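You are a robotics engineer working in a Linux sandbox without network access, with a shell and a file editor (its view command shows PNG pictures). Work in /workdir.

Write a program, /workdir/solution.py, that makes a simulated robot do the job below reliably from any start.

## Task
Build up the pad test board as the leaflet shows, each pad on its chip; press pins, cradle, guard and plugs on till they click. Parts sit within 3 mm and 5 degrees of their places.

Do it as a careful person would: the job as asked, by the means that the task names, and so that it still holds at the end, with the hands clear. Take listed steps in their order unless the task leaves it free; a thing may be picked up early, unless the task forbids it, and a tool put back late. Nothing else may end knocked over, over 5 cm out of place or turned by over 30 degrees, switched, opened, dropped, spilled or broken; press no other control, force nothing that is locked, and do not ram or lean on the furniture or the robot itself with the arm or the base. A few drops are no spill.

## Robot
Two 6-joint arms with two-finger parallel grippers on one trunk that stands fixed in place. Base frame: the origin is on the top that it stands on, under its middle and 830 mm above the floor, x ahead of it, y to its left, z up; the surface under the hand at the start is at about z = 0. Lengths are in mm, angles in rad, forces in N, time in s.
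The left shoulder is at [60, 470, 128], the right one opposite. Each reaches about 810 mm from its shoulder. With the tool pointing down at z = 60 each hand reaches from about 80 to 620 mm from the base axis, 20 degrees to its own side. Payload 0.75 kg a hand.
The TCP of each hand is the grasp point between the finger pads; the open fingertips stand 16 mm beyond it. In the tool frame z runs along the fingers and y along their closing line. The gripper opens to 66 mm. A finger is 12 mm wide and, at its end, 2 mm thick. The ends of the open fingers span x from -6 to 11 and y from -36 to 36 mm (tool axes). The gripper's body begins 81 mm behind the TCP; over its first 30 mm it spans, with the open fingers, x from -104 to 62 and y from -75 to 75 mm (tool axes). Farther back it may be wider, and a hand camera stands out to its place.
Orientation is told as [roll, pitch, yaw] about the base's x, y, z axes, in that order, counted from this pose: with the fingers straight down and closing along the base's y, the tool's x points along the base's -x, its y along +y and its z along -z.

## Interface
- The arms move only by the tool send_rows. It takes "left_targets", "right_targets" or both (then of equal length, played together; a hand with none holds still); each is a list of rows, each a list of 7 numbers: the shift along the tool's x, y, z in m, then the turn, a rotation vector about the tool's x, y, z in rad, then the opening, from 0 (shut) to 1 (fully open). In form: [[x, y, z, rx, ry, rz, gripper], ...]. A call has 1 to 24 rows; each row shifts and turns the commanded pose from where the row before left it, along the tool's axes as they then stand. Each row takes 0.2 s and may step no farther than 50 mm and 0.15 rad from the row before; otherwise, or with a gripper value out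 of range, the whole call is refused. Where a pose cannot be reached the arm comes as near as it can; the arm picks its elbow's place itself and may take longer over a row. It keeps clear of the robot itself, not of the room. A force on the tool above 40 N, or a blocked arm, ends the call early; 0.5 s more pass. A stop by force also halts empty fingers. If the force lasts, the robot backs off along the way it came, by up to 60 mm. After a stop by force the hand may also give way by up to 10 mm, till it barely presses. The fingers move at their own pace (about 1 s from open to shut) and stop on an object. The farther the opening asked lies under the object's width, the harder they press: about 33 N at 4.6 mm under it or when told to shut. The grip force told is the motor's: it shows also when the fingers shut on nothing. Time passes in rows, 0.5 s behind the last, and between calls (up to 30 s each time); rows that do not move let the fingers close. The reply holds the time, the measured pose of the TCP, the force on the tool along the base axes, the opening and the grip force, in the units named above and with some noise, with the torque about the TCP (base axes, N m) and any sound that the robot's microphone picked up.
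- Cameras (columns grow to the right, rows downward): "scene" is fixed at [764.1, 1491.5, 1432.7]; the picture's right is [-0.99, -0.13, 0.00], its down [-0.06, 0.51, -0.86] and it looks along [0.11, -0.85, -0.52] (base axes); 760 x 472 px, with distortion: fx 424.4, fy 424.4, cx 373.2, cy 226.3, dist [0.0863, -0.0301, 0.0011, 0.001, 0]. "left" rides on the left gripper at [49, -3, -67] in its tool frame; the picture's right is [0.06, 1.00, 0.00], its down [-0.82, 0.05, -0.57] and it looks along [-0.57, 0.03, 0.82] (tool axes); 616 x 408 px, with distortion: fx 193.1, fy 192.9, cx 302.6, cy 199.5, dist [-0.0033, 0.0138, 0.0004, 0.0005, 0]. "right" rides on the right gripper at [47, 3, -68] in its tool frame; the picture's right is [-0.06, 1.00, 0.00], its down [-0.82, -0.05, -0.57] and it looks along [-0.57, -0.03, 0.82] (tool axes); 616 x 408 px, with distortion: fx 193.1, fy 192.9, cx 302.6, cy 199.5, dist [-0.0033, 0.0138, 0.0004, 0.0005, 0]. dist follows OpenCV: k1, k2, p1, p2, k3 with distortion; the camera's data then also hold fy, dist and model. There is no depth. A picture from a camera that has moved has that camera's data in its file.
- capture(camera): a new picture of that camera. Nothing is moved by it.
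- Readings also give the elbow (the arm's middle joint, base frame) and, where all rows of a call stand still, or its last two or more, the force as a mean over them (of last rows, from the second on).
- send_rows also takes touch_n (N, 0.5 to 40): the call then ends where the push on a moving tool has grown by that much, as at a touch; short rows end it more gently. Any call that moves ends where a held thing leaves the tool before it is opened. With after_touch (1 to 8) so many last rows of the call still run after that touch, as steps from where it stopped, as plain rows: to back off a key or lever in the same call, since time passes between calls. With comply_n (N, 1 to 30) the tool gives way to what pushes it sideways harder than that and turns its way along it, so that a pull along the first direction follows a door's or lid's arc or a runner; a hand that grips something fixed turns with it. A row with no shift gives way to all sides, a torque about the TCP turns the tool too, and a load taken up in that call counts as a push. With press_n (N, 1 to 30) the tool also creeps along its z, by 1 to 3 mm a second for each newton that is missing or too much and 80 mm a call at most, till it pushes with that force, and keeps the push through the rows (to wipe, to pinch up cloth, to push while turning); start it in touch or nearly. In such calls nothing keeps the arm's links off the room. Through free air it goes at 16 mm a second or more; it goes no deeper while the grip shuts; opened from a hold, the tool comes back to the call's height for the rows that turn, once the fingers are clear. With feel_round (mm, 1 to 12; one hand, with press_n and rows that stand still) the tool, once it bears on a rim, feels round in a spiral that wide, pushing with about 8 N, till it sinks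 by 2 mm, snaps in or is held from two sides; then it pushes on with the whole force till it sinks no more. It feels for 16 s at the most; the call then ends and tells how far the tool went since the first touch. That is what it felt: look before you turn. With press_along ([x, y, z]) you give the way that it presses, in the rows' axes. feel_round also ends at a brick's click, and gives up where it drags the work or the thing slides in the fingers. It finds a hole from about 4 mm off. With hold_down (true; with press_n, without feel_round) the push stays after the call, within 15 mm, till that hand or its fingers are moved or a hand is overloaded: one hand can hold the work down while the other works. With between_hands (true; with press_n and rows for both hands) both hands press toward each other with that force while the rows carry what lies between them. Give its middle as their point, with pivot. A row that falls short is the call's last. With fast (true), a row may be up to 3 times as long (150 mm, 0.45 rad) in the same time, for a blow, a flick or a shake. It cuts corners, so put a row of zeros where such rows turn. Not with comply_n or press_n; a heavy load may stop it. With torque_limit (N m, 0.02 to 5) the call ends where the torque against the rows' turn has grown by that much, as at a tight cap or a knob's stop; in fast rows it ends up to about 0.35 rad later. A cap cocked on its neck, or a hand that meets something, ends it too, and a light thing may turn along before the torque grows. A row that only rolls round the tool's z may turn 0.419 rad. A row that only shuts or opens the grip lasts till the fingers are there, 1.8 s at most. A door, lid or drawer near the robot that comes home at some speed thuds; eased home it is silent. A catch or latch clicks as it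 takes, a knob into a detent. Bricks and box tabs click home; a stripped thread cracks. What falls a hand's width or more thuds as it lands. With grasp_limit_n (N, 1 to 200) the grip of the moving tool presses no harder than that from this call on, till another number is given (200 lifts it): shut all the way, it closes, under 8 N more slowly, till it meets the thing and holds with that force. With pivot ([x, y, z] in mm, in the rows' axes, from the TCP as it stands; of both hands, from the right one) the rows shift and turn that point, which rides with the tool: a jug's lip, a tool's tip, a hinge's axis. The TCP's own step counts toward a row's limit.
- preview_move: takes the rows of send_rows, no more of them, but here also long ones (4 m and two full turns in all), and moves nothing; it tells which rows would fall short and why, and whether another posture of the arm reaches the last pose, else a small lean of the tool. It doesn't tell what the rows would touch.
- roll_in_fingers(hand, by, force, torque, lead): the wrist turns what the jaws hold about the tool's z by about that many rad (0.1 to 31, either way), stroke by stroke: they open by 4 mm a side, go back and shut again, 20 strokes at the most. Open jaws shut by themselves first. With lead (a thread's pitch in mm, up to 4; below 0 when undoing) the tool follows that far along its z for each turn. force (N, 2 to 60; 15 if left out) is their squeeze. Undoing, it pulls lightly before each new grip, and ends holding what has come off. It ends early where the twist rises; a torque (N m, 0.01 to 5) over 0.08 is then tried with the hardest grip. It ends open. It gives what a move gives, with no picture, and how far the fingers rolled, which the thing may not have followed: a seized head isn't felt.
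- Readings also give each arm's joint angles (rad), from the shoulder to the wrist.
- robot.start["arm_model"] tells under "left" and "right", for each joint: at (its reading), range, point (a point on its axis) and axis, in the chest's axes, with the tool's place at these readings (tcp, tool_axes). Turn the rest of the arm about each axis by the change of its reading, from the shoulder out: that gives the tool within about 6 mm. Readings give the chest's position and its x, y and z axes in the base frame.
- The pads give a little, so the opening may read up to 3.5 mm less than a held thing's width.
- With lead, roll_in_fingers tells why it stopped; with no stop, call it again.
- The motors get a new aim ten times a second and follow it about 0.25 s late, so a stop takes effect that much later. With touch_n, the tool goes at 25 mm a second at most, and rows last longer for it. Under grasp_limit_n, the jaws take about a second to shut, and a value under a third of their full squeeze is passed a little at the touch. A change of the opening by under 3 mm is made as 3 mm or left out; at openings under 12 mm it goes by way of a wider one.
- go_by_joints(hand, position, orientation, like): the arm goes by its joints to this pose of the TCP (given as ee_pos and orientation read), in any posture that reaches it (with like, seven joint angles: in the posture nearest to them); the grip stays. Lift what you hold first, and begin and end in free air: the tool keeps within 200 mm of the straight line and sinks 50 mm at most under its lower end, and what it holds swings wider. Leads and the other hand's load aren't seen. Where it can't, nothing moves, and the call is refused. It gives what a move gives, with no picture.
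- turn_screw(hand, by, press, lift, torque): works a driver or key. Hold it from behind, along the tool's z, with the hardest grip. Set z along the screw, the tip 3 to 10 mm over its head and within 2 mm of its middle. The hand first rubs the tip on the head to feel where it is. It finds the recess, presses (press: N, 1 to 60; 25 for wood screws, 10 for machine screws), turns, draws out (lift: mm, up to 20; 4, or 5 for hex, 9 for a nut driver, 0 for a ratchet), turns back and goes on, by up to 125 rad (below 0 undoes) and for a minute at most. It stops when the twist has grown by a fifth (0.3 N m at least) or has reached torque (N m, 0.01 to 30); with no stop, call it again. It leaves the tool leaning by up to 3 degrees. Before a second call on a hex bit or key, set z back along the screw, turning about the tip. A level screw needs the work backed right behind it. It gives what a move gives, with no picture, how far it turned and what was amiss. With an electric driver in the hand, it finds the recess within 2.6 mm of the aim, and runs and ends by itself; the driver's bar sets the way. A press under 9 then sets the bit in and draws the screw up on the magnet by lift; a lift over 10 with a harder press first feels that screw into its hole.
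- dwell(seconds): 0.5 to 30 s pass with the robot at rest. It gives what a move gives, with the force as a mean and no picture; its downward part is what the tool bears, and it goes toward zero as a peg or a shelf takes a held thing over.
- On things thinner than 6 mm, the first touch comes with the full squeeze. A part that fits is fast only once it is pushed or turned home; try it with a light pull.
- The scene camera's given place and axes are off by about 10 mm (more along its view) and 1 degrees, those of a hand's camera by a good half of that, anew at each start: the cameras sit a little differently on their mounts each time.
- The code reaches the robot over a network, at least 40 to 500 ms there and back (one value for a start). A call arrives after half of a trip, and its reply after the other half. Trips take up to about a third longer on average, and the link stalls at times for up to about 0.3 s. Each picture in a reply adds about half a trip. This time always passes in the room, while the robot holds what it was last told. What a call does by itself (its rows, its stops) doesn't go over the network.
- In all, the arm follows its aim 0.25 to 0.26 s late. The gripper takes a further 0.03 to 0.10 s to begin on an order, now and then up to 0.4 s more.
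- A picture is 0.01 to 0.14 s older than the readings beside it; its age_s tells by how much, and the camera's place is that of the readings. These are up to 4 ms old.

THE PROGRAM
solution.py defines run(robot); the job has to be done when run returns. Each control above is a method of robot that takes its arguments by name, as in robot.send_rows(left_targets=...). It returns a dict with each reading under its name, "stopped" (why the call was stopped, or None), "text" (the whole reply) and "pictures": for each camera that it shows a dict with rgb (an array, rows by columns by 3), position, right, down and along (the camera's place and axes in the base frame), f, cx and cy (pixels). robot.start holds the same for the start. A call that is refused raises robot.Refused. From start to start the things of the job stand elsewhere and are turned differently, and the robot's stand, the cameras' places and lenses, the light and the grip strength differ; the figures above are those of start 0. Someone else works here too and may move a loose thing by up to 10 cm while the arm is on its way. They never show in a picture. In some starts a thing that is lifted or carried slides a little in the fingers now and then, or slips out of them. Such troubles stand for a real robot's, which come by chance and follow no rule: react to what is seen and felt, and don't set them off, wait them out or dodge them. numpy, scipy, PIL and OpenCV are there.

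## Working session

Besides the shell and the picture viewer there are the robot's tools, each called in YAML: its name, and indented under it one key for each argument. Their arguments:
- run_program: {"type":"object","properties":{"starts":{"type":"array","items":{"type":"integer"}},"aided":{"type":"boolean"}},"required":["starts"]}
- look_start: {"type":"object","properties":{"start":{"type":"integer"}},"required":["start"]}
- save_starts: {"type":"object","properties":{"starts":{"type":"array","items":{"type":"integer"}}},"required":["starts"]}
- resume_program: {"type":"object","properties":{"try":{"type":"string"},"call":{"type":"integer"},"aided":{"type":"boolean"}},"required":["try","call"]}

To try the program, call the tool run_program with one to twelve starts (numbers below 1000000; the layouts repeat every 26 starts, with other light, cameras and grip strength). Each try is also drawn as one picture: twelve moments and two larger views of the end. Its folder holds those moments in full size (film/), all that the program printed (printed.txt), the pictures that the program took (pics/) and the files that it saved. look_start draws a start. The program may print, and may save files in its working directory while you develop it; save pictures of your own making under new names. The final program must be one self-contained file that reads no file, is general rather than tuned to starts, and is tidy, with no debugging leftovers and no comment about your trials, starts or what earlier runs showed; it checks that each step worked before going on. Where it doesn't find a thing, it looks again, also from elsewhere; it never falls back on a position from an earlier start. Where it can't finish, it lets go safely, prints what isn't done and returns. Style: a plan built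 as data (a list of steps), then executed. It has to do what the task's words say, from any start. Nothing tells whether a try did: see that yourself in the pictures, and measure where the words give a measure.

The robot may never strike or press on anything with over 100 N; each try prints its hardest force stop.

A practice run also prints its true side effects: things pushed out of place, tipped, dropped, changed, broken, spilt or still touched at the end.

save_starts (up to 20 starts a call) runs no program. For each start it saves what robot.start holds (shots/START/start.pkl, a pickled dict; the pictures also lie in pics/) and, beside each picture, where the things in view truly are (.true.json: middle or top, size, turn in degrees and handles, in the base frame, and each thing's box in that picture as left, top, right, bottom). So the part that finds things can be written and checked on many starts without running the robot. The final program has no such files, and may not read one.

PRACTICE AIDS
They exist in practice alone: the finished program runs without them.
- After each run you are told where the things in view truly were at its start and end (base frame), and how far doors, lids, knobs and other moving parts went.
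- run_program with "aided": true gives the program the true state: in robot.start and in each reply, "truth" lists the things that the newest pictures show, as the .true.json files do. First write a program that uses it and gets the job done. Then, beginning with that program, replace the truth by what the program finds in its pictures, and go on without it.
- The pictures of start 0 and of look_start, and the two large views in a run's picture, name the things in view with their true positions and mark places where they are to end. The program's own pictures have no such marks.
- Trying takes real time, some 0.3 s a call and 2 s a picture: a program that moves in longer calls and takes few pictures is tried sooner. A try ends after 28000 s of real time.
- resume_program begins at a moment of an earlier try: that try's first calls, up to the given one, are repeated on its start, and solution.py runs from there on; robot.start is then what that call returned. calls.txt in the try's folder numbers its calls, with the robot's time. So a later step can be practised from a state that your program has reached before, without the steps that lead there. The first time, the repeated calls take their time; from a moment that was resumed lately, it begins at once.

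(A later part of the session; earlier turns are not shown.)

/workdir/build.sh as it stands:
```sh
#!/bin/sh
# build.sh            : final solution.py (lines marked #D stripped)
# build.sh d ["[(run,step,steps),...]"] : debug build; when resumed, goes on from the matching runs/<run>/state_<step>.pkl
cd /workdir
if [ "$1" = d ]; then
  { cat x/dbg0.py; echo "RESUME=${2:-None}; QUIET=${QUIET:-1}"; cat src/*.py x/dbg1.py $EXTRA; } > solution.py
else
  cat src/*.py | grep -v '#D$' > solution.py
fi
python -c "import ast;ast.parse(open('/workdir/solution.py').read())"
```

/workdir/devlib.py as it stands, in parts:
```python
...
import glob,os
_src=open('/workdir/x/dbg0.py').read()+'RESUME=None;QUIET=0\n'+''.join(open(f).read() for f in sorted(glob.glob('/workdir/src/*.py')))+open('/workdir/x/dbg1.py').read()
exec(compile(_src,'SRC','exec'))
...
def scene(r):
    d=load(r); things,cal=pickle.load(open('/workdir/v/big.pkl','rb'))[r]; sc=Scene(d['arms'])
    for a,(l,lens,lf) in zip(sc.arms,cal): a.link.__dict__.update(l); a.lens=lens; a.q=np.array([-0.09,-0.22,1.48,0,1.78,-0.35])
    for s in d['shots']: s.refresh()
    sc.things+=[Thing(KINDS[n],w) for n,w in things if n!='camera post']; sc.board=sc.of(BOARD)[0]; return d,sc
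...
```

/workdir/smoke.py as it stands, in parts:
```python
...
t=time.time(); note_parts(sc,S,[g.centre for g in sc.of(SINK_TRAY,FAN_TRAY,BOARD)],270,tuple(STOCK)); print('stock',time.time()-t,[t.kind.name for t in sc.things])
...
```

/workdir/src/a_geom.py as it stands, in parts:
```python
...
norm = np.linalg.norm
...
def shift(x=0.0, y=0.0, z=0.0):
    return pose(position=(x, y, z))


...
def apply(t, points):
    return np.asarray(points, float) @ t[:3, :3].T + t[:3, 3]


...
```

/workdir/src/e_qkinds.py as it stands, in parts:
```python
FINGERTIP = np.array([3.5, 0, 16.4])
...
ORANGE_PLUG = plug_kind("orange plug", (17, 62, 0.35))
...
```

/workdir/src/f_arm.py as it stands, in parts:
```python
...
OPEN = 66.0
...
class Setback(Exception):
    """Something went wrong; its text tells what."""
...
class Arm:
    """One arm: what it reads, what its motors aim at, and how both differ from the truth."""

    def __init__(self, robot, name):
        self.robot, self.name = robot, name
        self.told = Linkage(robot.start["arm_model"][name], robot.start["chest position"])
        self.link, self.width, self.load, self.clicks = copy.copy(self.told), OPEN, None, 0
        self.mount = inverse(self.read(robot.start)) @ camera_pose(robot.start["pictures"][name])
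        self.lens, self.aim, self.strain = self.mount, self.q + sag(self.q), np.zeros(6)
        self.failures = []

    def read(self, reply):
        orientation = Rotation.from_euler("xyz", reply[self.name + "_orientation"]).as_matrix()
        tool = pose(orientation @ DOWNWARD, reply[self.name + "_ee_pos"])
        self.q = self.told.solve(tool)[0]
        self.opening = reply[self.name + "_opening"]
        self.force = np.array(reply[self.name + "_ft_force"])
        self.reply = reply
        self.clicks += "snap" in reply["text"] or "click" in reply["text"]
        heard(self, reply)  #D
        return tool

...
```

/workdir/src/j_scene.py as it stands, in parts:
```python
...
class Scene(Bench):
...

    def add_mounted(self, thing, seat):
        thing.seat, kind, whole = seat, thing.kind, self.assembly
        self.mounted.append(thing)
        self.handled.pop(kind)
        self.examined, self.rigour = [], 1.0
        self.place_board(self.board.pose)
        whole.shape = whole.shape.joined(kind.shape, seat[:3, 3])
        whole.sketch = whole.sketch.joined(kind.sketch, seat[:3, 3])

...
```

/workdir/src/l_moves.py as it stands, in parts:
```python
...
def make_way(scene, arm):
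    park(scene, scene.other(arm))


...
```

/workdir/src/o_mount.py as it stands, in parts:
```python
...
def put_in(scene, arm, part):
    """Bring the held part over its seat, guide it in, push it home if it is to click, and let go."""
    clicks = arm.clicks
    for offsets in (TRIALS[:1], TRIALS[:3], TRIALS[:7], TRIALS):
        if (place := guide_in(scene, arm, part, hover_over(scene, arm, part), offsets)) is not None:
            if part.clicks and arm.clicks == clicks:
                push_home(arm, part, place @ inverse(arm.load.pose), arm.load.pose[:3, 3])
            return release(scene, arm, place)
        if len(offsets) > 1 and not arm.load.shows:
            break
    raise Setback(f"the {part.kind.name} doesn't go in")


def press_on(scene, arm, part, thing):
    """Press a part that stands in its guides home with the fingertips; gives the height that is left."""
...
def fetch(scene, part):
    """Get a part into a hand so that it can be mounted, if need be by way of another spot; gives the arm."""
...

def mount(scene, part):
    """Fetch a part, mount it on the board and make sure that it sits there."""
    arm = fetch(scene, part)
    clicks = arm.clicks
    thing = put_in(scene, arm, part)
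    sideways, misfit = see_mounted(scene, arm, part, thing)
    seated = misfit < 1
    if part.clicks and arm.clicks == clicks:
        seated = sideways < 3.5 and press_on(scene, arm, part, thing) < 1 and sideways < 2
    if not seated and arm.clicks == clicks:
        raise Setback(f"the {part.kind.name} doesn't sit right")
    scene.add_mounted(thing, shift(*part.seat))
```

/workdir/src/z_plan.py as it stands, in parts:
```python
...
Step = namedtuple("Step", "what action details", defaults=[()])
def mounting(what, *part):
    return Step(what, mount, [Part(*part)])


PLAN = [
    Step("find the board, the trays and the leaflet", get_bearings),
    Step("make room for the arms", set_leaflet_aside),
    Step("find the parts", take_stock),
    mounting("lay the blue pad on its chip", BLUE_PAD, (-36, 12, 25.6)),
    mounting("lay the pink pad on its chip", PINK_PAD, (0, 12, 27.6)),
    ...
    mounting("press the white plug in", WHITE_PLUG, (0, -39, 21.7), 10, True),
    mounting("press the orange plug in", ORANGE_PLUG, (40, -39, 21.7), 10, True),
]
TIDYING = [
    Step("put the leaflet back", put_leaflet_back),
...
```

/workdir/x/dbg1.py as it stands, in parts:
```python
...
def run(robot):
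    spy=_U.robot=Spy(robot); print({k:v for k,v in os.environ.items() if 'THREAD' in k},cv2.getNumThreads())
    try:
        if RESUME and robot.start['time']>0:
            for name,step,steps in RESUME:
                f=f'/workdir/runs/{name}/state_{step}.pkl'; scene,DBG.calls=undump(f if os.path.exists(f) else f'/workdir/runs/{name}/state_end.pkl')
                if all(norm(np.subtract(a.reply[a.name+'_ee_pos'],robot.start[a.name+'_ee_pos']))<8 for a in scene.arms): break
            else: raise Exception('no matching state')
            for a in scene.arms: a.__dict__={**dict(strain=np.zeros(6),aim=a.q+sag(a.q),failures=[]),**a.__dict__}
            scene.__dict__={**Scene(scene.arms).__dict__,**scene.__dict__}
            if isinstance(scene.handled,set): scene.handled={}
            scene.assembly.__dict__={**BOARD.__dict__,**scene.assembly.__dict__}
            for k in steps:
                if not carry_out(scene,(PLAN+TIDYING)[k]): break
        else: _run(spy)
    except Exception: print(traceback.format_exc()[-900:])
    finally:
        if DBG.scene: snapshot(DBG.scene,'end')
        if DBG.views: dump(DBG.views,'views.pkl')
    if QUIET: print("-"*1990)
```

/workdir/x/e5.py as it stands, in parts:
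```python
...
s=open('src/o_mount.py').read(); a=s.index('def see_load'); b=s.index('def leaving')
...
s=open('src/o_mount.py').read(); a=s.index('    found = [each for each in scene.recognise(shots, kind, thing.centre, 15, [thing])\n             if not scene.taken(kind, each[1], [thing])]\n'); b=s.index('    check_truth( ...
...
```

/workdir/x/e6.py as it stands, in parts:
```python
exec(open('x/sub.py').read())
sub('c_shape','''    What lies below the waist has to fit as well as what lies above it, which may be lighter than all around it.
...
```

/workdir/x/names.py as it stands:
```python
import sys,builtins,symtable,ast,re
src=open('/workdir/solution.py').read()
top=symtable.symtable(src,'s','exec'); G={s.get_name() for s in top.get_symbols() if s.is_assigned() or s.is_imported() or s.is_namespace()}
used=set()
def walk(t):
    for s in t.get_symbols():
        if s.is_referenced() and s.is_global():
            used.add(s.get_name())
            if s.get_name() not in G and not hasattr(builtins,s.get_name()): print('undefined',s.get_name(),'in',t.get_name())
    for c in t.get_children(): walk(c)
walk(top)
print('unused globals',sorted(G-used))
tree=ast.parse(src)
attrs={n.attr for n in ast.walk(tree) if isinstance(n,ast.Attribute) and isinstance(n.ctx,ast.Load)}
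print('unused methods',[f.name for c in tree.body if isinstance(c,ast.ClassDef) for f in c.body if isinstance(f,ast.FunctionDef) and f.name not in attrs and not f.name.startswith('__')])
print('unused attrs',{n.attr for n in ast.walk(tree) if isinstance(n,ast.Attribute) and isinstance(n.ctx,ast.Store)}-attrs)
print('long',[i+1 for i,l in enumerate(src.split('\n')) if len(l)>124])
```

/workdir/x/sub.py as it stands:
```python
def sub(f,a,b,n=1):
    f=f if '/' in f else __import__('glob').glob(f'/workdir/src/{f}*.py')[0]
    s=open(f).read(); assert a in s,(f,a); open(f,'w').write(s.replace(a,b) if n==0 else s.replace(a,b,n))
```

```bash
cd /workdir && python - <<'E'
exec(open('x/sub.py').read())
sub('f_arm','''        self.link, self.width, self.load, self.clicks = copy.copy(self.told), OPEN, None, 0
''','''        self.link, self.width, self.load = copy.copy(self.told), OPEN, None
        self.clicks, self.pops, self.failures = 0, [], []
''')
sub('f_arm','''        self.failures = []

    def read''','''
    def read''')
sub('f_arm','''        self.clicks += "snap" in reply["text"] or "click" in reply["text"]
''','''        sounds = reply["text"].partition("heard:")[2].partition("\\n")[0]
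        self.clicks += sounds.count("snap") + sounds.count("click") - sounds.count("pop")
        self.pops += [apply(tool, FINGERTIP)] * sounds.count("pop")
''')
sub('f_arm','''    """One arm: what it reads, what its motors aim at, and how both differ from the truth."""
''','''    """One arm: what it reads, what its motors aim at, and how both differ from the truth.

    clicks counts the parts that were heard to click home, less those that popped loose; pops tells where."""
''')
sub('o_mount','''            if part.clicks and arm.clicks == clicks:
                push_home''','''            if part.clicks and arm.clicks <= clicks:
                push_home''')
sub('o_mount','''def mount(scene, part):
    """Fetch a part, mount it on the board and make sure that it sits there."""
    arm = fetch(scene, part)
''','''def refasten(scene):
    """Press home again what was heard to come loose, beginning with the parts nearest to where the hand then was."""
    fastened = [thing for thing in scene.mounted if thing.part.clicks]
    for arm in scene.arms:
        while arm.pops:
            place = arm.pops.pop()
            for thing in sorted(fastened, key=lambda each: norm(each.centre - place))[:3]:
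                if sum(each.clicks for each in scene.arms) < len(fastened):
                    make_way(scene, arm)
                    press_on(scene, arm, thing.part, thing)


def mount(scene, part):
    """Fetch a part, mount it on the board and make sure that it sits there."""
    refasten(scene)
    arm = fetch(scene, part)
''')
sub('o_mount','''    if part.clicks and arm.clicks == clicks:
        seated = sideways''','''    if part.clicks and arm.clicks <= clicks:
        seated = sideways''')
sub('o_mount','''    if not seated and arm.clicks == clicks:
        raise Setback(f"the {part.kind.name} doesn't sit right")
    scene.add_mounted(thing, shift(*part.seat))''','''    if not seated and arm.clicks <= clicks:
        raise Setback(f"the {part.kind.name} doesn't sit right")
    scene.add_mounted(thing, part)''')
sub('j_scene','''    def add_mounted(self, thing, seat):
        thing.seat, kind, whole = seat, thing.kind, self.assembly
''','''    def add_mounted(self, thing, part):
        thing.part, thing.seat, kind, whole = part, shift(*part.seat), thing.kind, self.assembly
''')
sub('j_scene','''kind.shape, seat[:3, 3])''','''kind.shape, part.seat)''')
sub('j_scene','''kind.sketch, seat[:3, 3])''','''kind.sketch, part.seat)''')
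sub('z_plan','''    mounting("press the orange plug in", ORANGE_PLUG, (40, -39, 21.7), 10, True),
''','''    mounting("press the orange plug in", ORANGE_PLUG, (40, -39, 21.7), 10, True),
    Step("make sure that nothing has come loose", refasten),
''')
E
grep -n "class Thing" -A14 src/*.py; sed -n 60,200p src/h_bench.py; cat src/m_survey.py
```

```text
src/h_bench.py:63:class Thing:
src/h_bench.py-64-    def __init__(self, kind, where):
src/h_bench.py-65-        self.kind, self.pose, self.seat, self.girth, self.shows = kind, where, None, 0, True
src/h_bench.py-66-
src/h_bench.py-67-    @property
src/h_bench.py-68-    def centre(self):
src/h_bench.py-69-        return apply(self.pose, self.kind.middle)
src/h_bench.py-70-
src/h_bench.py-71-
src/h_bench.py-72-def gaps(solids, where, points, margins):
src/h_bench.py-73-    """For each set of points (n, k, 3): its least distance from the boxes, up to 60 mm."""
src/h_bench.py-74-    low, high = solids[:, 0].min(0), solids[:, 1].max(0)
src/h_bench.py-75-    squares = np.square(points - apply(where, (low + high) / 2)) @ np.ones(3)
src/h_bench.py-76-    rows, columns = np.nonzero(squares < np.square(norm(high - low) / 2 + margins + 60))
src/h_bench.py-77-    local = np.ascontiguousarray(apply(inverse(where), points[rows, columns]).T)
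    return tools


class Thing:
    def __init__(self, kind, where):
        self.kind, self.pose, self.seat, self.girth, self.shows = kind, where, None, 0, True

    @property
    def centre(self):
        return apply(self.pose, self.kind.middle)


def gaps(solids, where, points, margins):
    """For each set of points (n, k, 3): its least distance from the boxes, up to 60 mm."""
    low, high = solids[:, 0].min(0), solids[:, 1].max(0)
    squares = np.square(points - apply(where, (low + high) / 2)) @ np.ones(3)
    rows, columns = np.nonzero(squares < np.square(norm(high - low) / 2 + margins + 60))
    local = np.ascontiguousarray(apply(inverse(where), points[rows, columns]).T)
    outside = np.maximum(solids[:, 0, :, None] - local, local - solids[:, 1, :, None])
    distance = norm(np.maximum(outside, 0), axis=1) + np.minimum(outside.max(1), 0)
    least = np.full(len(points), 60.0)
    np.minimum.at(least, rows, distance.min(0) - margins[columns])
    return least


class Bench:
    """All that is known to stand on the bench, the places where grasps have failed, and ways to pass it."""

    def __init__(self, arms, things):
        self.arms, self.things, self.snags = arms, list(things), []

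    def of(self, *kinds):
        return [thing for thing in self.things if thing.kind in kinds]

    def other(self, arm):
        return self.arms[arm is self.arms[0]]

    def nearest_arm(self, point):
        return min(self.arms, key=lambda arm: norm(arm.link.stand[:3, 3] - point))

    def on_top(self, points):
        """Which points lie among the things that stand on the top, and so on the top itself."""
        corners = np.vstack([apply(thing.pose, thing.kind.size * lattice((-0.5, 0.5, 2), (-0.5, 0.5, 2), (0, 0, 1)))
                             for thing in self.of(FOOT, BOARD, SINK_TRAY, FAN_TRAY)])
        return Delaunay(corners[:, :2]).find_simplex(points[..., :2]) >= 0

    def level(self, points, margin=0):
        """The height of the ground (bare top, tray or board) under each point."""
        height = np.zeros(points.shape[:-1])
        for thing in self.of(SINK_TRAY, FAN_TRAY, BOARD):
            over = np.abs(apply(inverse(thing.pose), points)) < thing.kind.size / 2 + margin
            height[over[..., :2].all(-1)] = thing.kind.ground
        return height

    def wariness(self, point):
        """How much wider (mm) things are to be taken around a point, the more grasps have failed there."""
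        return min(1.5 * sum(norm(point - snag) < 30 for snag in self.snags), 4)

    def room(self, arm, q, opening, but=(), wary=0):
        """For each posture (rows) the gap to the ground, the robot itself and each thing (columns), all things
        taken as wary mm wider."""
        q = np.atleast_2d(q)
        opening = np.broadcast_to(opening, len(q))
        if len(q) > 120:
            return np.vstack([self.room(arm, q[k:k + 120], opening[k:k + 120], but, wary) for k in range(0, len(q), 120)])
        skin, margins = HAND[0] + HAND[1] * opening[:, None, None], HAND[2]
        if arm.load:
            load = np.tile(apply(arm.load.pose, arm.load.kind.skin), (len(q), 1, 1))
            skin, margins = np.hstack([skin, load]), np.r_[margins, np.zeros(load.shape[1])]
        tool = arm.link.forward(q)
        balls, radii = arm_balls(arm.link, q)
        points = np.concatenate([skin @ np.swapaxes(tool[:, :3, :3], 1, 2) + tool[:, None, :3, 3], balls], 1)
        margins = np.r_[margins, radii]
        other = self.other(arm)
        balls, radii = arm_balls(other.link, other.q)
        balls = np.vstack([balls[::3], other.link.stand[:3, 3] - 50 * UP, apply(other.tool, (0, 0, -70))])
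        radii = np.r_[radii[::3] + 35, 110, 110][:, None]
        obstacles = [(np.stack([balls - radii, balls + radii], 1), np.eye(4))]
        obstacles += [(thing.kind.solids, thing.pose) for thing in self.things if thing not in but]
        room = np.transpose([(points[..., 2] - self.level(points, 2 + wary) - margins).min(1)]
                            + [gaps(*obstacle, points, margins + wary) for obstacle in obstacles])
        hand = points[:, :skin.shape[1]] - arm.link.stand[:3, 3] * (1, 1, 0)
        turret = np.maximum(norm(hand[..., :2], axis=2) - np.where(hand[..., 2] < 110, 122, 98), hand[..., 2] - 245)
        room[:, 1] = np.minimum(room[:, 1], turret.min(1))
        return room

    def route(self, arm, goal, but=()):
        """Joint angles to goal that keep a gap above all that lies on the way; None if there are none."""
        link, opening = arm.link, max(arm.opening, arm.width)
        tucked = [np.r_[end[0], -0.3, 1.9, 0, 1.5, end[5]] for end in (arm.q, goal)]
        tall = [False, True] + [thing.kind.size[2] > 100 for thing in self.things if thing not in but]
        best, spare = None, self.room(arm, [arm.q, goal], opening, but).min(0)
        for corners in ([arm.q, goal], [arm.q, *tucked, goal]):
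            legs = []
            for start, end in zip(corners, corners[1:]):
                length = np.abs((end - start) * (550, 550, 450, 250, 250, 170)).max()
                legs.append(np.linspace(start, end, int(length / 20) + 2))
            flat_way = np.vstack(legs)
            ends = link.forward(flat_way[[0, -1]])[:, 2, 3]
            gap = np.where(tall, np.minimum(spare - 1, 6), np.clip(4 * len(flat_way), 8, 35 if arm.load else 45))
            height, tight = np.full(len(flat_way), ends.min()), np.arange(len(flat_way))
            while len(tight) and height.max() < 430:
                postures = at_height(link, flat_way[tight], height[tight])
                lack = (gap - self.room(arm, postures, opening, but)).max(1)
                tight = tight[lack > 0]
                height[tight] += lack[lack > 0] + 4
            if len(tight):
                continue
            height[[0, -1]] = np.maximum(height[[0, -1]], ends)
            index = np.arange(len(height))
            height = (height - 20 * np.maximum(np.abs(index[:, None] - index) - 1, 0)).max(1)
            rise = np.linspace(ends[0], height[0], int((height[0] - ends[0]) / 20) + 2)[1:-1]
            fall = np.linspace(height[-1], ends[1], int((height[-1] - ends[1]) / 15) + 2)[1:-1]
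            way = at_height(link, flat_way[np.r_[0 * rise, index, 0 * fall - 1].astype(int)], np.r_[rise, height, fall])
            if (self.room(arm, way, opening, but) > np.minimum(spare, gap / 2) - 2).all():
                if best is None or height.max() < best[0] - 80:
                    best = height.max(), np.vstack([way, goal])
                if height.max() < ends.max() + 120:
                    break

    def views(self, arm, point, distance, rng, but=(), anyhow=False):
        """Free postures that show the point, over the open fingers or between them, from that distance or more.

        The best come first: those that look from near and, unless anyhow is set, steeply and with little way to go."""
        tools = random_attitudes(rng, 5000, (-50, 25) if anyhow else (-60, 60), 25)
        back, extra = rng.choice([0.12, 0.12, 0.5, 0.9], len(tools)), 140 * rng.random(len(tools)) ** 3
        sights = unit(tools[:, :3, 2] - back[:, None] * tools[:, :3, 0])
        slant, sights = np.arccos(-sights[:, 2]), sights * (distance + extra[:, None])
        tools[:, :3, 3] = point - sights - tools[:, :3, :3] @ arm.lens[:3, 3]
        q, reach = arm.link.solve(tools)
        costs = extra / distance + 0.25 * back + (np.hypot(slant, 0.3) + 0.1 * np.abs(q - arm.q).max(1)) * (not anyhow)
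        good = np.flatnonzero(within_reach(q, reach + 10) & (slant < 1.15))
        good = good[np.argsort(costs[good])[:400]]
        if len(good):
            good = good[self.room(arm, q[good], OPEN).min(1) > 15]
        lines = point - sights[:, None] * np.linspace(0.2, 1, 25)[:, None]
        for thing in self.things:
            if len(good) and thing not in but:
                good = good[gaps(thing.kind.solids, thing.pose, lines[good], np.zeros(25)) > 10]
        return q[good]


# ---------------------------------------------------------------- getting the bearings

def overlook(scene):
    """Pictures of the whole bench from both hands, whose cameras are placed on the way."""
    for arm in scene.arms:
        arm.follow(np.linspace(arm.q, at_height(arm.link, arm.q, max(320, arm.tool[2, 3])), 6)[1:], 0)
    for arm in scene.arms:
        sweep(arm, lookout(arm, *LOOKOUTS[0]))
    shots = []
    for arm in scene.arms:
        placed = False
        for place in LOOKOUTS:
            sweep(arm, lookout(arm, *place))
            shots.append(arm.look())
            if not placed:
                arm.grip(20)
                placed = find_lens(arm, [shots[-1], arm.look()])
                arm.grip(OPEN)
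        sweep(arm, lookout(arm, *LOOKOUTS[0]))
        if not placed:
            raise Setback(f"the {arm.name} camera doesn't show the fingers")
    for shot in shots:
        shot.refresh()
    return shots


def get_bearings(scene):
    """Find the board, the trays and the leaflet, and learn how each arm differs from its readings."""
    scene.overview += overlook(scene)
    scene.find_board(scene.overview)
    if not scene.board:
        raise Setback("the board isn't to be seen")
    scene.calibrate(scene.overview, (8,))
    scene.find_furniture(scene.overview)
    for arm in scene.arms:
        for distance in np.linspace(340, 230, 8):
            scene.overview += look_at(scene, arm, scene.board.centre, distance, [scene.board], anyhow=True)
        park(scene, arm)
    scene.find_board(scene.overview)
    scene.calibrate(scene.overview, (8, 3))
    scene.find_furniture(scene.overview)
    for kind in (SINK_TRAY, FAN_TRAY, LEAFLET):
        if not scene.of(kind):
            raise Setback(f"the {kind.name} isn't to be seen")


# ---------------------------------------------------------------- the leaflet

LEAFLET_EDGE = shift(0, 57, 264) @ turn("x", -30.3 * DEG) @ shift(z=-12) @ pose(DOWNWARD)
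LEAFLET_HOLDS = [LEAFLET_EDGE @ turn("y", tilt * DEG) @ turn("z", flip) for tilt in (0, 20, -20) for flip in (0, np.pi)]
# How high the leaflet is carried, and how far its middle keeps from the turret's axis: as it stands and when lifted.
LEAFLET_LIFT, STANDING_OFF, LIFTED_OFF = 55, 218, 234


def find_leaflet(scene, arm):
    """Look at the leaflet from above and note where it stands; False if it isn't near where it was."""
    leaflet, = scene.of(LEAFLET)
    shots = []
    for x in (-170, 170, 0):
        shots += look_at(scene, arm, apply(leaflet.pose, (x, 20, 200)), 260, [leaflet])
    scene.screen(shots, leaflet)
    fit = best_fit(shots, LEAFLET, [leaflet.pose], spread((25, 25, 0.01), (0.01, 0.01, 6)), scene.rng, 8, 40, 0.5)
    note("leaflet", fit.score, fit.count, to_twist(inverse(leaflet.pose) @ fit.pose) / spread(1, 1))  #D
    found = fit.score > 0.25 and paper_share(shots, fit.pose) > 0.6
    if found:
        leaflet.pose = flat(*fit.pose[:2, 3], 0, heading(fit.pose))
    return found


def off_turret(arm, where, distance):
    """The leaflet's pose, moved forward till the arm's turret is at least that far behind its middle."""
    return where @ shift(y=min(apply(inverse(where), arm.link.stand[:3, 3])[1] - distance, 0))


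def leaflet_way(scene, arm, goal):
    """The least gap, and the leaflet's poses, on its best way round the arm's turret to above goal."""
    leaflet, = scene.of(LEAFLET)
    axis = shift(*arm.link.stand[:2, 3])
    start, end = (shift(z=LEAFLET_LIFT) @ off_turret(arm, where, LIFTED_OFF) for where in (leaflet.pose, goal))
    swing = np.diff([np.arctan2(*(where[:2, 3] - axis[:2, 3])[::-1]) for where in (start, end)])[0]
    ways = []
    for inward in (0, 15, 30, 45, -15):
        drawn = off_turret(arm, shift(*inward * unit(axis[:2, 3] - start[:2, 3])) @ start, LIFTED_OFF)
        round_ = [axis @ turn("z", angle) @ inverse(axis) @ drawn
                  for angle in np.linspace(0, swing, int(abs(swing) / 0.05) + 2)]
        way = np.vstack([[start], between(start, drawn, 12), round_, between(round_[-1], end, 12)])
        skin = LEAFLET.skin @ np.swapaxes(way[:, :3, :3], 1, 2) + way[:, None, :3, 3]
        ways.append((min(gaps(thing.kind.solids, thing.pose, skin, np.zeros(skin.shape[1]))[3:-2].min(initial=25)
                         for thing in scene.of(POST, SIGN)), way))
    return max(ways, key=lambda pair: pair[0])


def leaflet_hold(arm, poses):
    """The hold that keeps the joints off their ends and the wrist off the turret's axis through these poses."""
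    def strain(hold):
        q = arm.link.solve(np.vstack([poses @ hold, poses @ hold @ shift(z=-70)]))[0]
        wrist = norm(arm.link.chain(q)[1][:, :2] - arm.link.stand[:2, 3], axis=1).min()
        return max(arm.told.extent(q).max(), 1.15 - wrist / 150, 0.75)

    return min(LEAFLET_HOLDS, key=strain)


def stand_leaflet(arm, hold, spot):
    """Lower the held leaflet onto a spot, or a little farther forward where something is in the way."""
    for _ in range(3):
        if (arm.line(shift(z=26) @ off_turret(arm, spot, LIFTED_OFF) @ hold, 4)
                and arm.line(shift(z=12) @ spot @ hold, 4)):
            break
        spot = off_turret(arm, spot, LIFTED_OFF) @ shift(y=-12)
    arm.lower(spot @ hold, FINGERTIP, 8, -3, stride=3)
    arm.relax()


def clear_of_post(scene, arm, goal):
    """A pose for the leaflet that is hardly off goal, and keeps off the arm's turret and off what stands near."""
    def merit(offset):
        skin = apply(off_turret(arm, goal @ shift(*offset), STANDING_OFF), LEAFLET.skin)
        gap = min(gaps(thing.kind.solids, thing.pose, skin[None], np.zeros(len(skin))).min(initial=25)
                  for thing in scene.of(POST, SIGN))
        return gap - 0.3 * norm(offset)

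    return off_turret(arm, goal @ shift(*max(itertools.product((0, -12, 12), (0, -10)), key=merit)), STANDING_OFF)


def carry_leaflet(scene, arm, goal):
    """Take the leaflet by its top edge and stand it at goal."""
    leaflet, = scene.of(LEAFLET)
    goal = clear_of_post(scene, arm, goal)
    make_way(scene, arm)
    for _ in range(5):
        if not find_leaflet(scene, arm):
            scene.things.remove(leaflet)
            shots = [look_from(arm, place) for place in OUTER_LOOKOUTS + LOOKOUTS[:6]]
            scene.pick_out(shots, PlanView(shots, (-500, -1000), (700, 1000), 5, scene), LEAFLET, 14)
            leaflet, = scene.of(LEAFLET) or [leaflet]
            scene.things = [thing for thing in scene.things if thing is not leaflet] + [leaflet]
            continue
        miss = to_twist(inverse(goal) @ leaflet.pose)
        if norm(miss[:3]) < 22 and norm(miss[3:]) < 8 * DEG:
            return park(scene, arm)
        gap, way = leaflet_way(scene, arm, goal)
        hold = leaflet_hold(arm, np.vstack([[leaflet.pose], way, [goal]]))
        note("way", gap, apply(inverse(leaflet.pose), arm.link.stand[:3, 3]), arm.link.solve(leaflet.pose @ hold)[0])  #D
        arm.grip(OPEN)
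        go(scene, arm, arm.link.solve(leaflet.pose @ hold @ shift(z=-70))[0])
        if arm.line(leaflet.pose @ hold, 6):
            arm.settle(leaflet.pose @ hold, FINGERTIP, across=2, tries=3)
            arm.grip(0)
            note("gripped", arm.opening, arm.force)  #D
            carried = (arm.opening > 1 and arm.line(shift(z=25 - LEAFLET_LIFT) @ way[0] @ hold, 5)
                       and arm.line(way[0] @ hold, 5) and arm.follow(arm.link.solve(way @ hold)[0]))
            reached = arm.tool @ inverse(hold)
            leaflet.pose = goal if carried else flat(*reached[:2, 3], 0, heading(reached))
            if arm.opening > 1:
                stand_leaflet(arm, hold, leaflet.pose)
            note("set", arm.opening, arm.force, arm.tool[:3, 3] - (goal @ hold)[:3, 3])  #D
            arm.grip(OPEN)
        arm.line(arm.tool @ shift(z=-70), 15)
    raise Setback("the leaflet doesn't stand where it should")


def look_from(arm, place):
    arm.follow(np.linspace(arm.q, at_height(arm.link, arm.q, max(310, arm.tool[2, 3])), 6)[1:], 0)
    sweep(arm, lookout(arm, *place))
    return arm.look()


def set_leaflet_aside(scene):
    """If the leaflet stands between an arm and the parts, stand it on the bare top beside that arm."""
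    leaflet, = scene.of(LEAFLET)
    home = leaflet.pose if scene.leaflet_home is None else scene.leaflet_home
    arm = scene.nearest_arm(home[:3, 3])
    axis = shift(*arm.link.stand[:2, 3])
    if norm(home[:2, 3] - axis[:2, 3]) > 400:
        return
    make_way(scene, arm)
    shots = [look_from(arm, place) for place in OUTER_LOOKOUTS]
    plan = PlanView(shots, axis[:2, 3] - 750, axis[:2, 3] + 750, 5, scene)
    scene.note_signs(plan)
    for clutter, swing in itertools.product((0.015, 0.04), (125, 135, 115, 145, 105)):
        goal = axis @ turn("z", -arm.link.side * swing * DEG) @ inverse(axis) @ off_turret(arm, home, LIFTED_OFF)
        note("aside", swing, plan.clutter(LEAFLET, goal), leaflet_way(scene, arm, goal)[0])  #D
        if plan.clutter(LEAFLET, goal) < clutter and leaflet_way(scene, arm, goal)[0] > 0:
            scene.leaflet_home = home
            return carry_leaflet(scene, arm, goal)
    park(scene, arm)


def put_leaflet_back(scene):
    if scene.leaflet_home is not None:
        carry_leaflet(scene, scene.nearest_arm(scene.leaflet_home[:3, 3]), scene.leaflet_home)
        scene.leaflet_home = None
```

```bash
cd /workdir && python - <<'E'
exec(open('x/sub.py').read())
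sub('x/dbg1.py',"failures=[]),**a.__dict__}","failures=[],pops=[]),**a.__dict__}\n            for t,s in zip(scene.mounted,PLAN[3:]): t.part=s.details[0]\n            'inject' in _G and inject(scene,name)")
sub('h_bench','''        self.kind, self.pose, self.seat, self.girth, self.shows = kind, where, None, 0, True
''','''        self.kind, self.pose, self.part, self.seat, self.girth, self.shows = kind, where, None, None, 0, True
''')
E
cat > x/inj.py <<'E'
def inject(scene,name):
    if '2623' in name:
        a=scene.arms[0]; a.clicks-=1; a.pops=[scene.mounted[-1].centre]
E
grep -hE "^(press|lay|set|make|find|put|take)[^:]*: " runs/05[3-9]*/printed.txt runs/06*/printed.txt | sed 's/^[^:]*: //; s/\(red\|white\|orange\) plug/plug/; s/\(blue\|pink\|yellow\) pad/pad/' | cut -c1-70 | sort | uniq -c | sort -rn; ls -d runs/05[3-9]* runs/06* | wc -l; grep -c SLID runs/05[3-9]*/printed.txt runs/06*/printed.txt | grep -v ":0"; cat smoke.py | head -50
```

```text
     21 the left arm was stopped: None
     10 the heat sink can't be grasped
      6 the left arm met something
      5 the fingers catch on something beside the pin
      4 the plug isn't where it was
      4 the plug is held awkwardly
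      4 the plug doesn't show clearly
      4 the board isn't where it was
      3 the leaflet doesn't stand where it should
      3 the fingers catch on something beside the plug
      2 the plug isn't between the fingers
      2 the pin isn't where it was
      2 the pin doesn't show clearly
      2 the pin can't be held over its place
      2 the pad isn't between the fingers
      2 the pad doesn't sit right
      2 the fan isn't where it was
      2 the fan isn't between the fingers
      1 the plug doesn't sit right
      1 the pin doesn't sit right
      1 the pin can't be grasped
      1 the left arm was stopped: stopped in row 7 (left hand): the held thing
      1 the left arm has no free way
      1 the heat sink slipped out of the fingers
      1 the guard isn't between the fingers
      1 the fan is held awkwardly
      1 the fan can't be held over its place
      1 no plug is to be seen
      1 no pad is to be seen
31
runs/053_start2656/printed.txt:2
runs/055_start2674/printed.txt:2
runs/061_start2635/printed.txt:2
# offline smoke test: python smoke.py <run>: stock from the run's comb shots, then one mount of some kinds with a fake robot
from devlib import *
import devlib,re,sys
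_s=open('p8.py').read(); exec(_s[_s.index('def stock_shots'):_s.index('ZS=')])
run=sys.argv[1]; sc=state(run,'3'); S=stock_shots(run,sc); sc.calibrate(S,(3,))
sc.__dict__={**Scene(sc.arms).__dict__,**sc.__dict__}; sc.assembly=copy.copy(BOARD); KEEP=os.environ.get('KEEP')
if not KEEP: sc.things=[t for t in sc.things if not t.kind.holds]
class Fake:
    def __init__(s,arm): s.a=arm
def send(self,aims,rest=1,**o):
    for a in aims:
        self.aim=a; e=a-sag(a)-self.q; self.q=self.q+np.sign(e)*np.maximum(np.abs(e)-play(a),0)
    self.opening=self.width if self.width>0 else devlib.W-.6; self.force=np.zeros(3); return True
def look(self):
    s=copy.copy(best_shots(S,apply(self.tool,FINGERTIP)*(1,1,0),1)[0]); return s
Arm.send=send; Arm.look=look
t=time.time(); note_parts(sc,S,[g.centre for g in sc.of(SINK_TRAY,FAN_TRAY,BOARD)],270,tuple(STOCK)); print('stock',time.time()-t,[t.kind.name for t in sc.things])
for k in map(int,sys.argv[2:]):
    st=PLAN[k]; devlib.W=st.details[0].kind.width
    try: st.action(sc,*st.details); print('done',k)
    except Setback as e: print('setback',k,e); [setattr(a,'load',None) for a in sc.arms]
import resource; print('MB',resource.getrusage(0).ru_maxrss//1000)
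```

```bash
cd /workdir && KEEP=1 python smoke.py 050_start20 3 7 16 2>&1 | tail -5 | cut -c1-200 && QUIET=0 EXTRA=x/inj.py ./build.sh d "[('063_start2623',13,[13,14])]"
```

```text
    try: st.action(sc,*st.details); print('done',k)
         ~~~~~~~~~^^^^^^^^^^^^^^^^
  File "SRC", line 2672, in mount
  File "SRC", line 2662, in refasten
AttributeError: 'Arm' object has no attribute 'pops'
```

```bash
cd /workdir && sed -i 's/^if not KEEP:/for a in sc.arms: a.pops=[]\nif not KEEP:/' smoke.py && KEEP=1 python smoke.py 050_start20 3 7 16 2>&1 | grep -v "^  #" | tail -8 | cut -c1-200; grep -c inject solution.py
```

```text
stock 0.0009014606475830078 ['camera post', "robot's foot", "robot's foot", 'board', 'sign', 'leaflet', 'heat sink tray', 'fan tray', 'heat sink', 'cradle', 'guard', 'fan', 'fan', 'blue pad', 'yellow 
setback 3 the blue pad doesn't sit right
setback 7 the pin doesn't sit right
setback 16 the white plug isn't where it was
MB 294
2
```

resume_program:
  try: "runs/063_start2623"
  call: 945
  aided: true

```text
start 2623: the program ran to its end; ended at 1988 s after 171 calls; force stops 0; side effects: none; picture: runs/064_start2623/film.png
truly, at the start (base frame, mm): pad test board middle [453.0, 85.0, 22.0], turned 45.0 degrees; gap pad middle [311.0, -148.0, 19.0], turned 39.0 degrees; gap pad middle [361.0, -107.0, 18.0], turned 39.0 degrees; gap pad middle [260.0, -189.0, 20.0], turned 39.0 degrees; heat sink middle [263.0, -88.0, 23.0], turned 39.0 degrees; cooling fan middle [523.0, 227.0, 18.0], turned 93.0 degrees; cooling fan middle [646.0, 432.0, 18.0], turned -126.0 degrees; push pin middle [234.0, 49.0, 6.0], turned -29.0 degrees; push pin middle [296.0, 35.0, 14.0], turned -90.0 degrees; fan cradle middle [606.0,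 210.0, 20.0], turned 43.0 degrees; fan guard middle [704.0, 300.0, 16.0], turned 43.0 degrees; sensor plug middle [602.0, 346.0, 14.0], turned -14.0 degrees; sensor plug middle [745.0, 209.0, 7.0], turned -109.0 degrees; sensor plug middle [486.0, 284.0, 14.0], turned -89.0 degrees; heat sink board middle [270.0, -97.0, 13.0], turned 39.0 degrees; test board leaflet middle [185.0, 235.0, 133.0], turned 36.0 degrees
truly, at the end (base frame, mm): pad test board middle [452.0, 85.0, 22.0], turned 44.0 degrees; heat sink middle [444.0, 94.0, 47.0], turned -135.0 degrees; cooling fan middle [428.0, 79.0, 75.0], turned 44.0 degrees; cooling fan middle [459.0, 109.0, 75.0], turned -46.0 degrees; push pin middle [384.0, 60.0, 44.0], turned -169.0 degrees; push pin middle [409.0, 35.0, 43.0], turned -56.0 degrees; push pin middle [503.0, 127.0, 43.0], turned 148.0 degrees; push pin middle [478.0, 153.0, 44.0], turned 28.0 degrees; fan cradle middle [444.0, 94.0, 61.0], turned 45.0 degrees; fan guard middle [444.0, 94.0, 80.0], turned -136.0 degrees; sensor plug middle [602.0, 346.0, 14.0], turned -14.0 degrees; sensor plug middle [745.0, 209.0, 7.0], turned -109.0 degrees; sensor plug middle [486.0, 284.0, 14.0], turned -89.0 degrees; fan board middle [617.0, 294.0, 13.0], turned 43.0 degrees; heat sink board middle [270.0, -97.0, 13.0], turned 39.0 degrees; seventh island drawer middle [522.0, -140.0, -171.0], slid to 0.0 (shut 0.0, open 360.0)
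truly, parts that move: seventh island drawer slides from 0 (shut) to 360 (open) mm: 0 at the start, 0 to 0 on the way, 0 at the end; sixth island drawer slides from 0 (shut) to 360 (open) mm: 0 at the start, 0 to 0 on the way, 0 at the end
{'OPENBLAS_NUM_THREADS': '1', 'OMP_NUM_THREADS': '1'} 2
== [13] lay the second fan in call 945 t=0
  #966 TEXT left heard: snap
  #966 pushed 0.28 1 [11 -11 27] [-1.36 0.56 0.28]
  #970 move fan Move left 0.93 True
  #979 approach fan [0.67]
  #979   truth fan [650 431 19] err [3.68 -1.46 1.08] tilt 1 
  #979 then Move 1.13 True
  #988 at -0.61 [0.32 0.07 0.66] 8.26 52 [14 -0.3 2.4]
  #989 shut 39.00
  #995 held 0.68 0.71 262 [0.74 -0.07 -3.11 -0.22 0.24 0.15] [0.73 -0.14 -3.37 -0.39 0.77 0.1]
  #995   taken  [0.67 -0.06 -2.94 -0.22 0.24 0.15]
  #998 held 0.65 0.66 524 [0.73 -0.07 -3.01 -0.3 0.44 0.2] [0.71 -0.09 -3.18 -0.3 0.73 0.16]
  #998   taken  [0.66 -0.07 -2.83 -0.3 0.44 0.2]
  #998 board 0.70 1178 [-0.15 0.22 -1.14 -0.53 -0.36 -0.05]
  #998 host 0.67 445 [0.03 -0.32 -0.12 -0.17 -0.03 0.14]
  #1001 over [0.24 0.39 0.02]
  #1002 over [0.17 0.26 0.63]
  #1009 in [0 0] 0.58 [-0.7 0.26 0.58]
  #1019 board 0.68 2207 [-0.28 0 -0.39 0.19 0.26 0.02]
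  #1019 mounted 0.76 1.00 605 [0.67 -0.5 0.78 0.14 0.07 0.11]
  #1019 ok 60s cpu 2s 158MB
== [14] press the guard on call 1019 t=1823
  #1021 move guard Move left 5.55 False
  #1029 approach guard [0.68]
  #1029   truth guard [708 297 16] err [3.52 -2.62 -0.28] tilt 0 
  #1029 then Move 5.43 False
  #1039 at 0.40 [0.07 -0.52 -0.66] 48.19 63.44 [12 -5.3 -2.6]
  #1040 shut 47.20
  #1053 move guard Move left 0.28 True
  #1062 approach guard [0.75]
  #1062   truth guard [206 159 8.57] err [1.14 1.26 0.57] tilt 1 
  #1062 then Move 0.28 True
  #1068 at 0.15 [0.51 0.23 -0.15] 1.50 60 [-3.2 7.9 -0.5]
  #1069 shut 47.40
  #1075 held 0.71 0.71 673 [0.63 0.19 0.22 1.35 -0.28 0.05] [0.63 0.21 0.22 1.45 -0.3 0.06]
  #1075   taken  [0.58 0.19 0.26 1.35 -0.28 0.05]
  #1078 held 0.70 0.71 1346 [0.58 0.15 0.3 1.48 0.05 0.06] [0.58 0.16 0.3 1.52 0.05 0.07]
  #1078   taken  [0.54 0.16 0.35 1.48 0.05 0.06]
  #1078 board 0.63 379 [-0.23 0.15 0.94 -0.39 1.15 -0.62]
  #1078 host 0.52 186 [-0.11 -0.51 0.45 -0.05 0.07 0.08]
  #1081 over [0.25 0.74 0.96]
  #1095 over [0.21 -0.36 0.66]
  #1102 in [0 0] 0.86 [0.1 -0.1 0.86]
  #1106 TEXT left heard: snap
  #1106 pushed -0.12 1 [9.6 -9.2 22] [-0.25 -0.34 -0.12]
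  #1116 board 0.69 947 [1.61 -0.44 -0.69 -1.03 -1.61 0.31]
  #1116 mounted 0.62 1.00 1481 [0.42 -1.09 1.02 1.31 0.46 -0.35]
  #1116 ok 87s cpu 5s 158MB
```

```bash
cd /workdir && ./build.sh && python x/names.py; grep -n '.\{121,\}' src/*.py | grep -v '#D$' | cut -c1-170; cat src/a_geom.py | sed -n 1,45p
```

```text
unused globals ['LEAFLET_EDGE', 'run']
unused methods []
unused attrs set()
long [666, 668, 1609, 1624, 2283, 2284]
src/e_qkinds.py:64:        self.skin = np.vstack([lattice(*((a, b, int((b - a) / girth) + 2) for a, b in box.T)) for box in self.solids[:9]])
src/e_qkinds.py:105:    (0, 0, 96, 52, 0, 42), (0, 0, 52, 96, 0, 42), (0, 0, 80, 80, 0, 42), (0, 0, 66, 66, 0, 140), (-30, 0, 120, 60, 90, 800)])
src/e_qkinds.py:107:FOOT = Kind("robot's foot", Shape, (260, 260, 14), [(0, 0, 270, 130, 0, 20), (0, 0, 130, 270, 0, 20), (0, 0, 220, 220, 0, 20)])
src/f_arm.py:75:        self.read(self.robot.go_by_joints(hand=self.name, position=tool[:3, 3].tolist(), orientation=orientation.tolist(),
src/h_bench.py:124:            return np.vstack([self.room(arm, q[k:k + 120], opening[k:k + 120], but, wary) for k in range(0, len(q), 120)])
src/j_scene.py:117:        agree = (norm(poses[:, None, :2, 3] - poses[:, :2, 3], axis=2) < 130) & (poses[:, :2, 0] @ poses[:, :2, 0].T > 0.8)
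src/j_scene.py:180:        kind, old = self.assembly if thing is self.board else thing.kind, flat(*thing.pose[:2, 3], 0, heading(thing.pose))
src/j_scene.py:201:                fit = fit_shape(near, tray.kind.shape, tray.pose, spread((2, 2, 0.01), (0.01, 0.01, 0.6)), (5, 3, 2, 1.5))
src/j_scene.py:218:        afloat *= not any(gaps(thing.kind.solids, thing.pose, points[None], 0 * points[:, 0])[0] < 3 for thing in self.mounted)
src/j_scene.py:233:            lying = [each for each in lying_rods(self, shots, kind, around, reach + 14) if not self.taken(kind, each[1], but)]
src/k_grasp.py:60:            picks = hold_costs(bench, arm, kind, where, holds @ shift(y=(right - left) / 2), opening, [thing], near=near)
src/k_grasp.py:89:        [(10 - kind.size[0] / 2, kind.size[0] / 2 - 10, 0, 20), (-2, 3, 0, 2), (-0.6, 0.6, 0, 0.2), (-0.18, 0.18, 0, 0.08)]
src/n_stock.py:67:            if merit < 0.1 * scene.rigour or scene.taken(kind, where) or sum(each[0] > SURE for each in checked) >= missing:
src/o_mount.py:56:    for thing in sorted(things, key=lambda each: min(square_picks(scene, arm, each, each.pose).costs.min() for arm in scene.arms)):
src/o_mount.py:57:        options.append((thing, choose_move(scene, thing, seat, limit=min((move.cost for _, move in options), default=np.inf))))
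src/o_mount.py:212:    hanging = shift(*-apply(hanging, kind.middle)[:2], -min(apply(hanging, kind.skin)[:, 2].min(), -FINGERTIP[2])) @ hanging
import copy
import itertools
from collections import namedtuple

import cv2
import numpy as np
from scipy import ndimage
from scipy.optimize import least_squares
from scipy.spatial import Delaunay
from scipy.spatial.transform import Rotation

# ---------------------------------------------------------------- geometry
# Lengths are in mm. A pose is a 4 x 4 matrix, a twist is a shift and a rotation vector.

UP = np.array([0.0, 0.0, 1.0])
DOWNWARD = np.diag([-1.0, 1.0, -1.0])
DEG = np.pi / 180
norm = np.linalg.norm


def unit(v):
    return v / np.maximum(norm(v, axis=-1, keepdims=True), 1e-12)


def pose(rotation=np.eye(3), position=(0, 0, 0)):
    result = np.eye(4)
    result[:3, :3], result[:3, 3] = rotation, position
    return result


def shift(x=0.0, y=0.0, z=0.0):
    return pose(position=(x, y, z))


def rotvec(vector):
    return cv2.Rodrigues(np.array(vector, float))[0]


def turn(axis, angle):
    return pose(rotvec(np.eye(3)["xyz".index(axis)] * angle))


def inverse(t):
    return pose(t[:3, :3].T, -t[:3, :3].T @ t[:3, 3])
```

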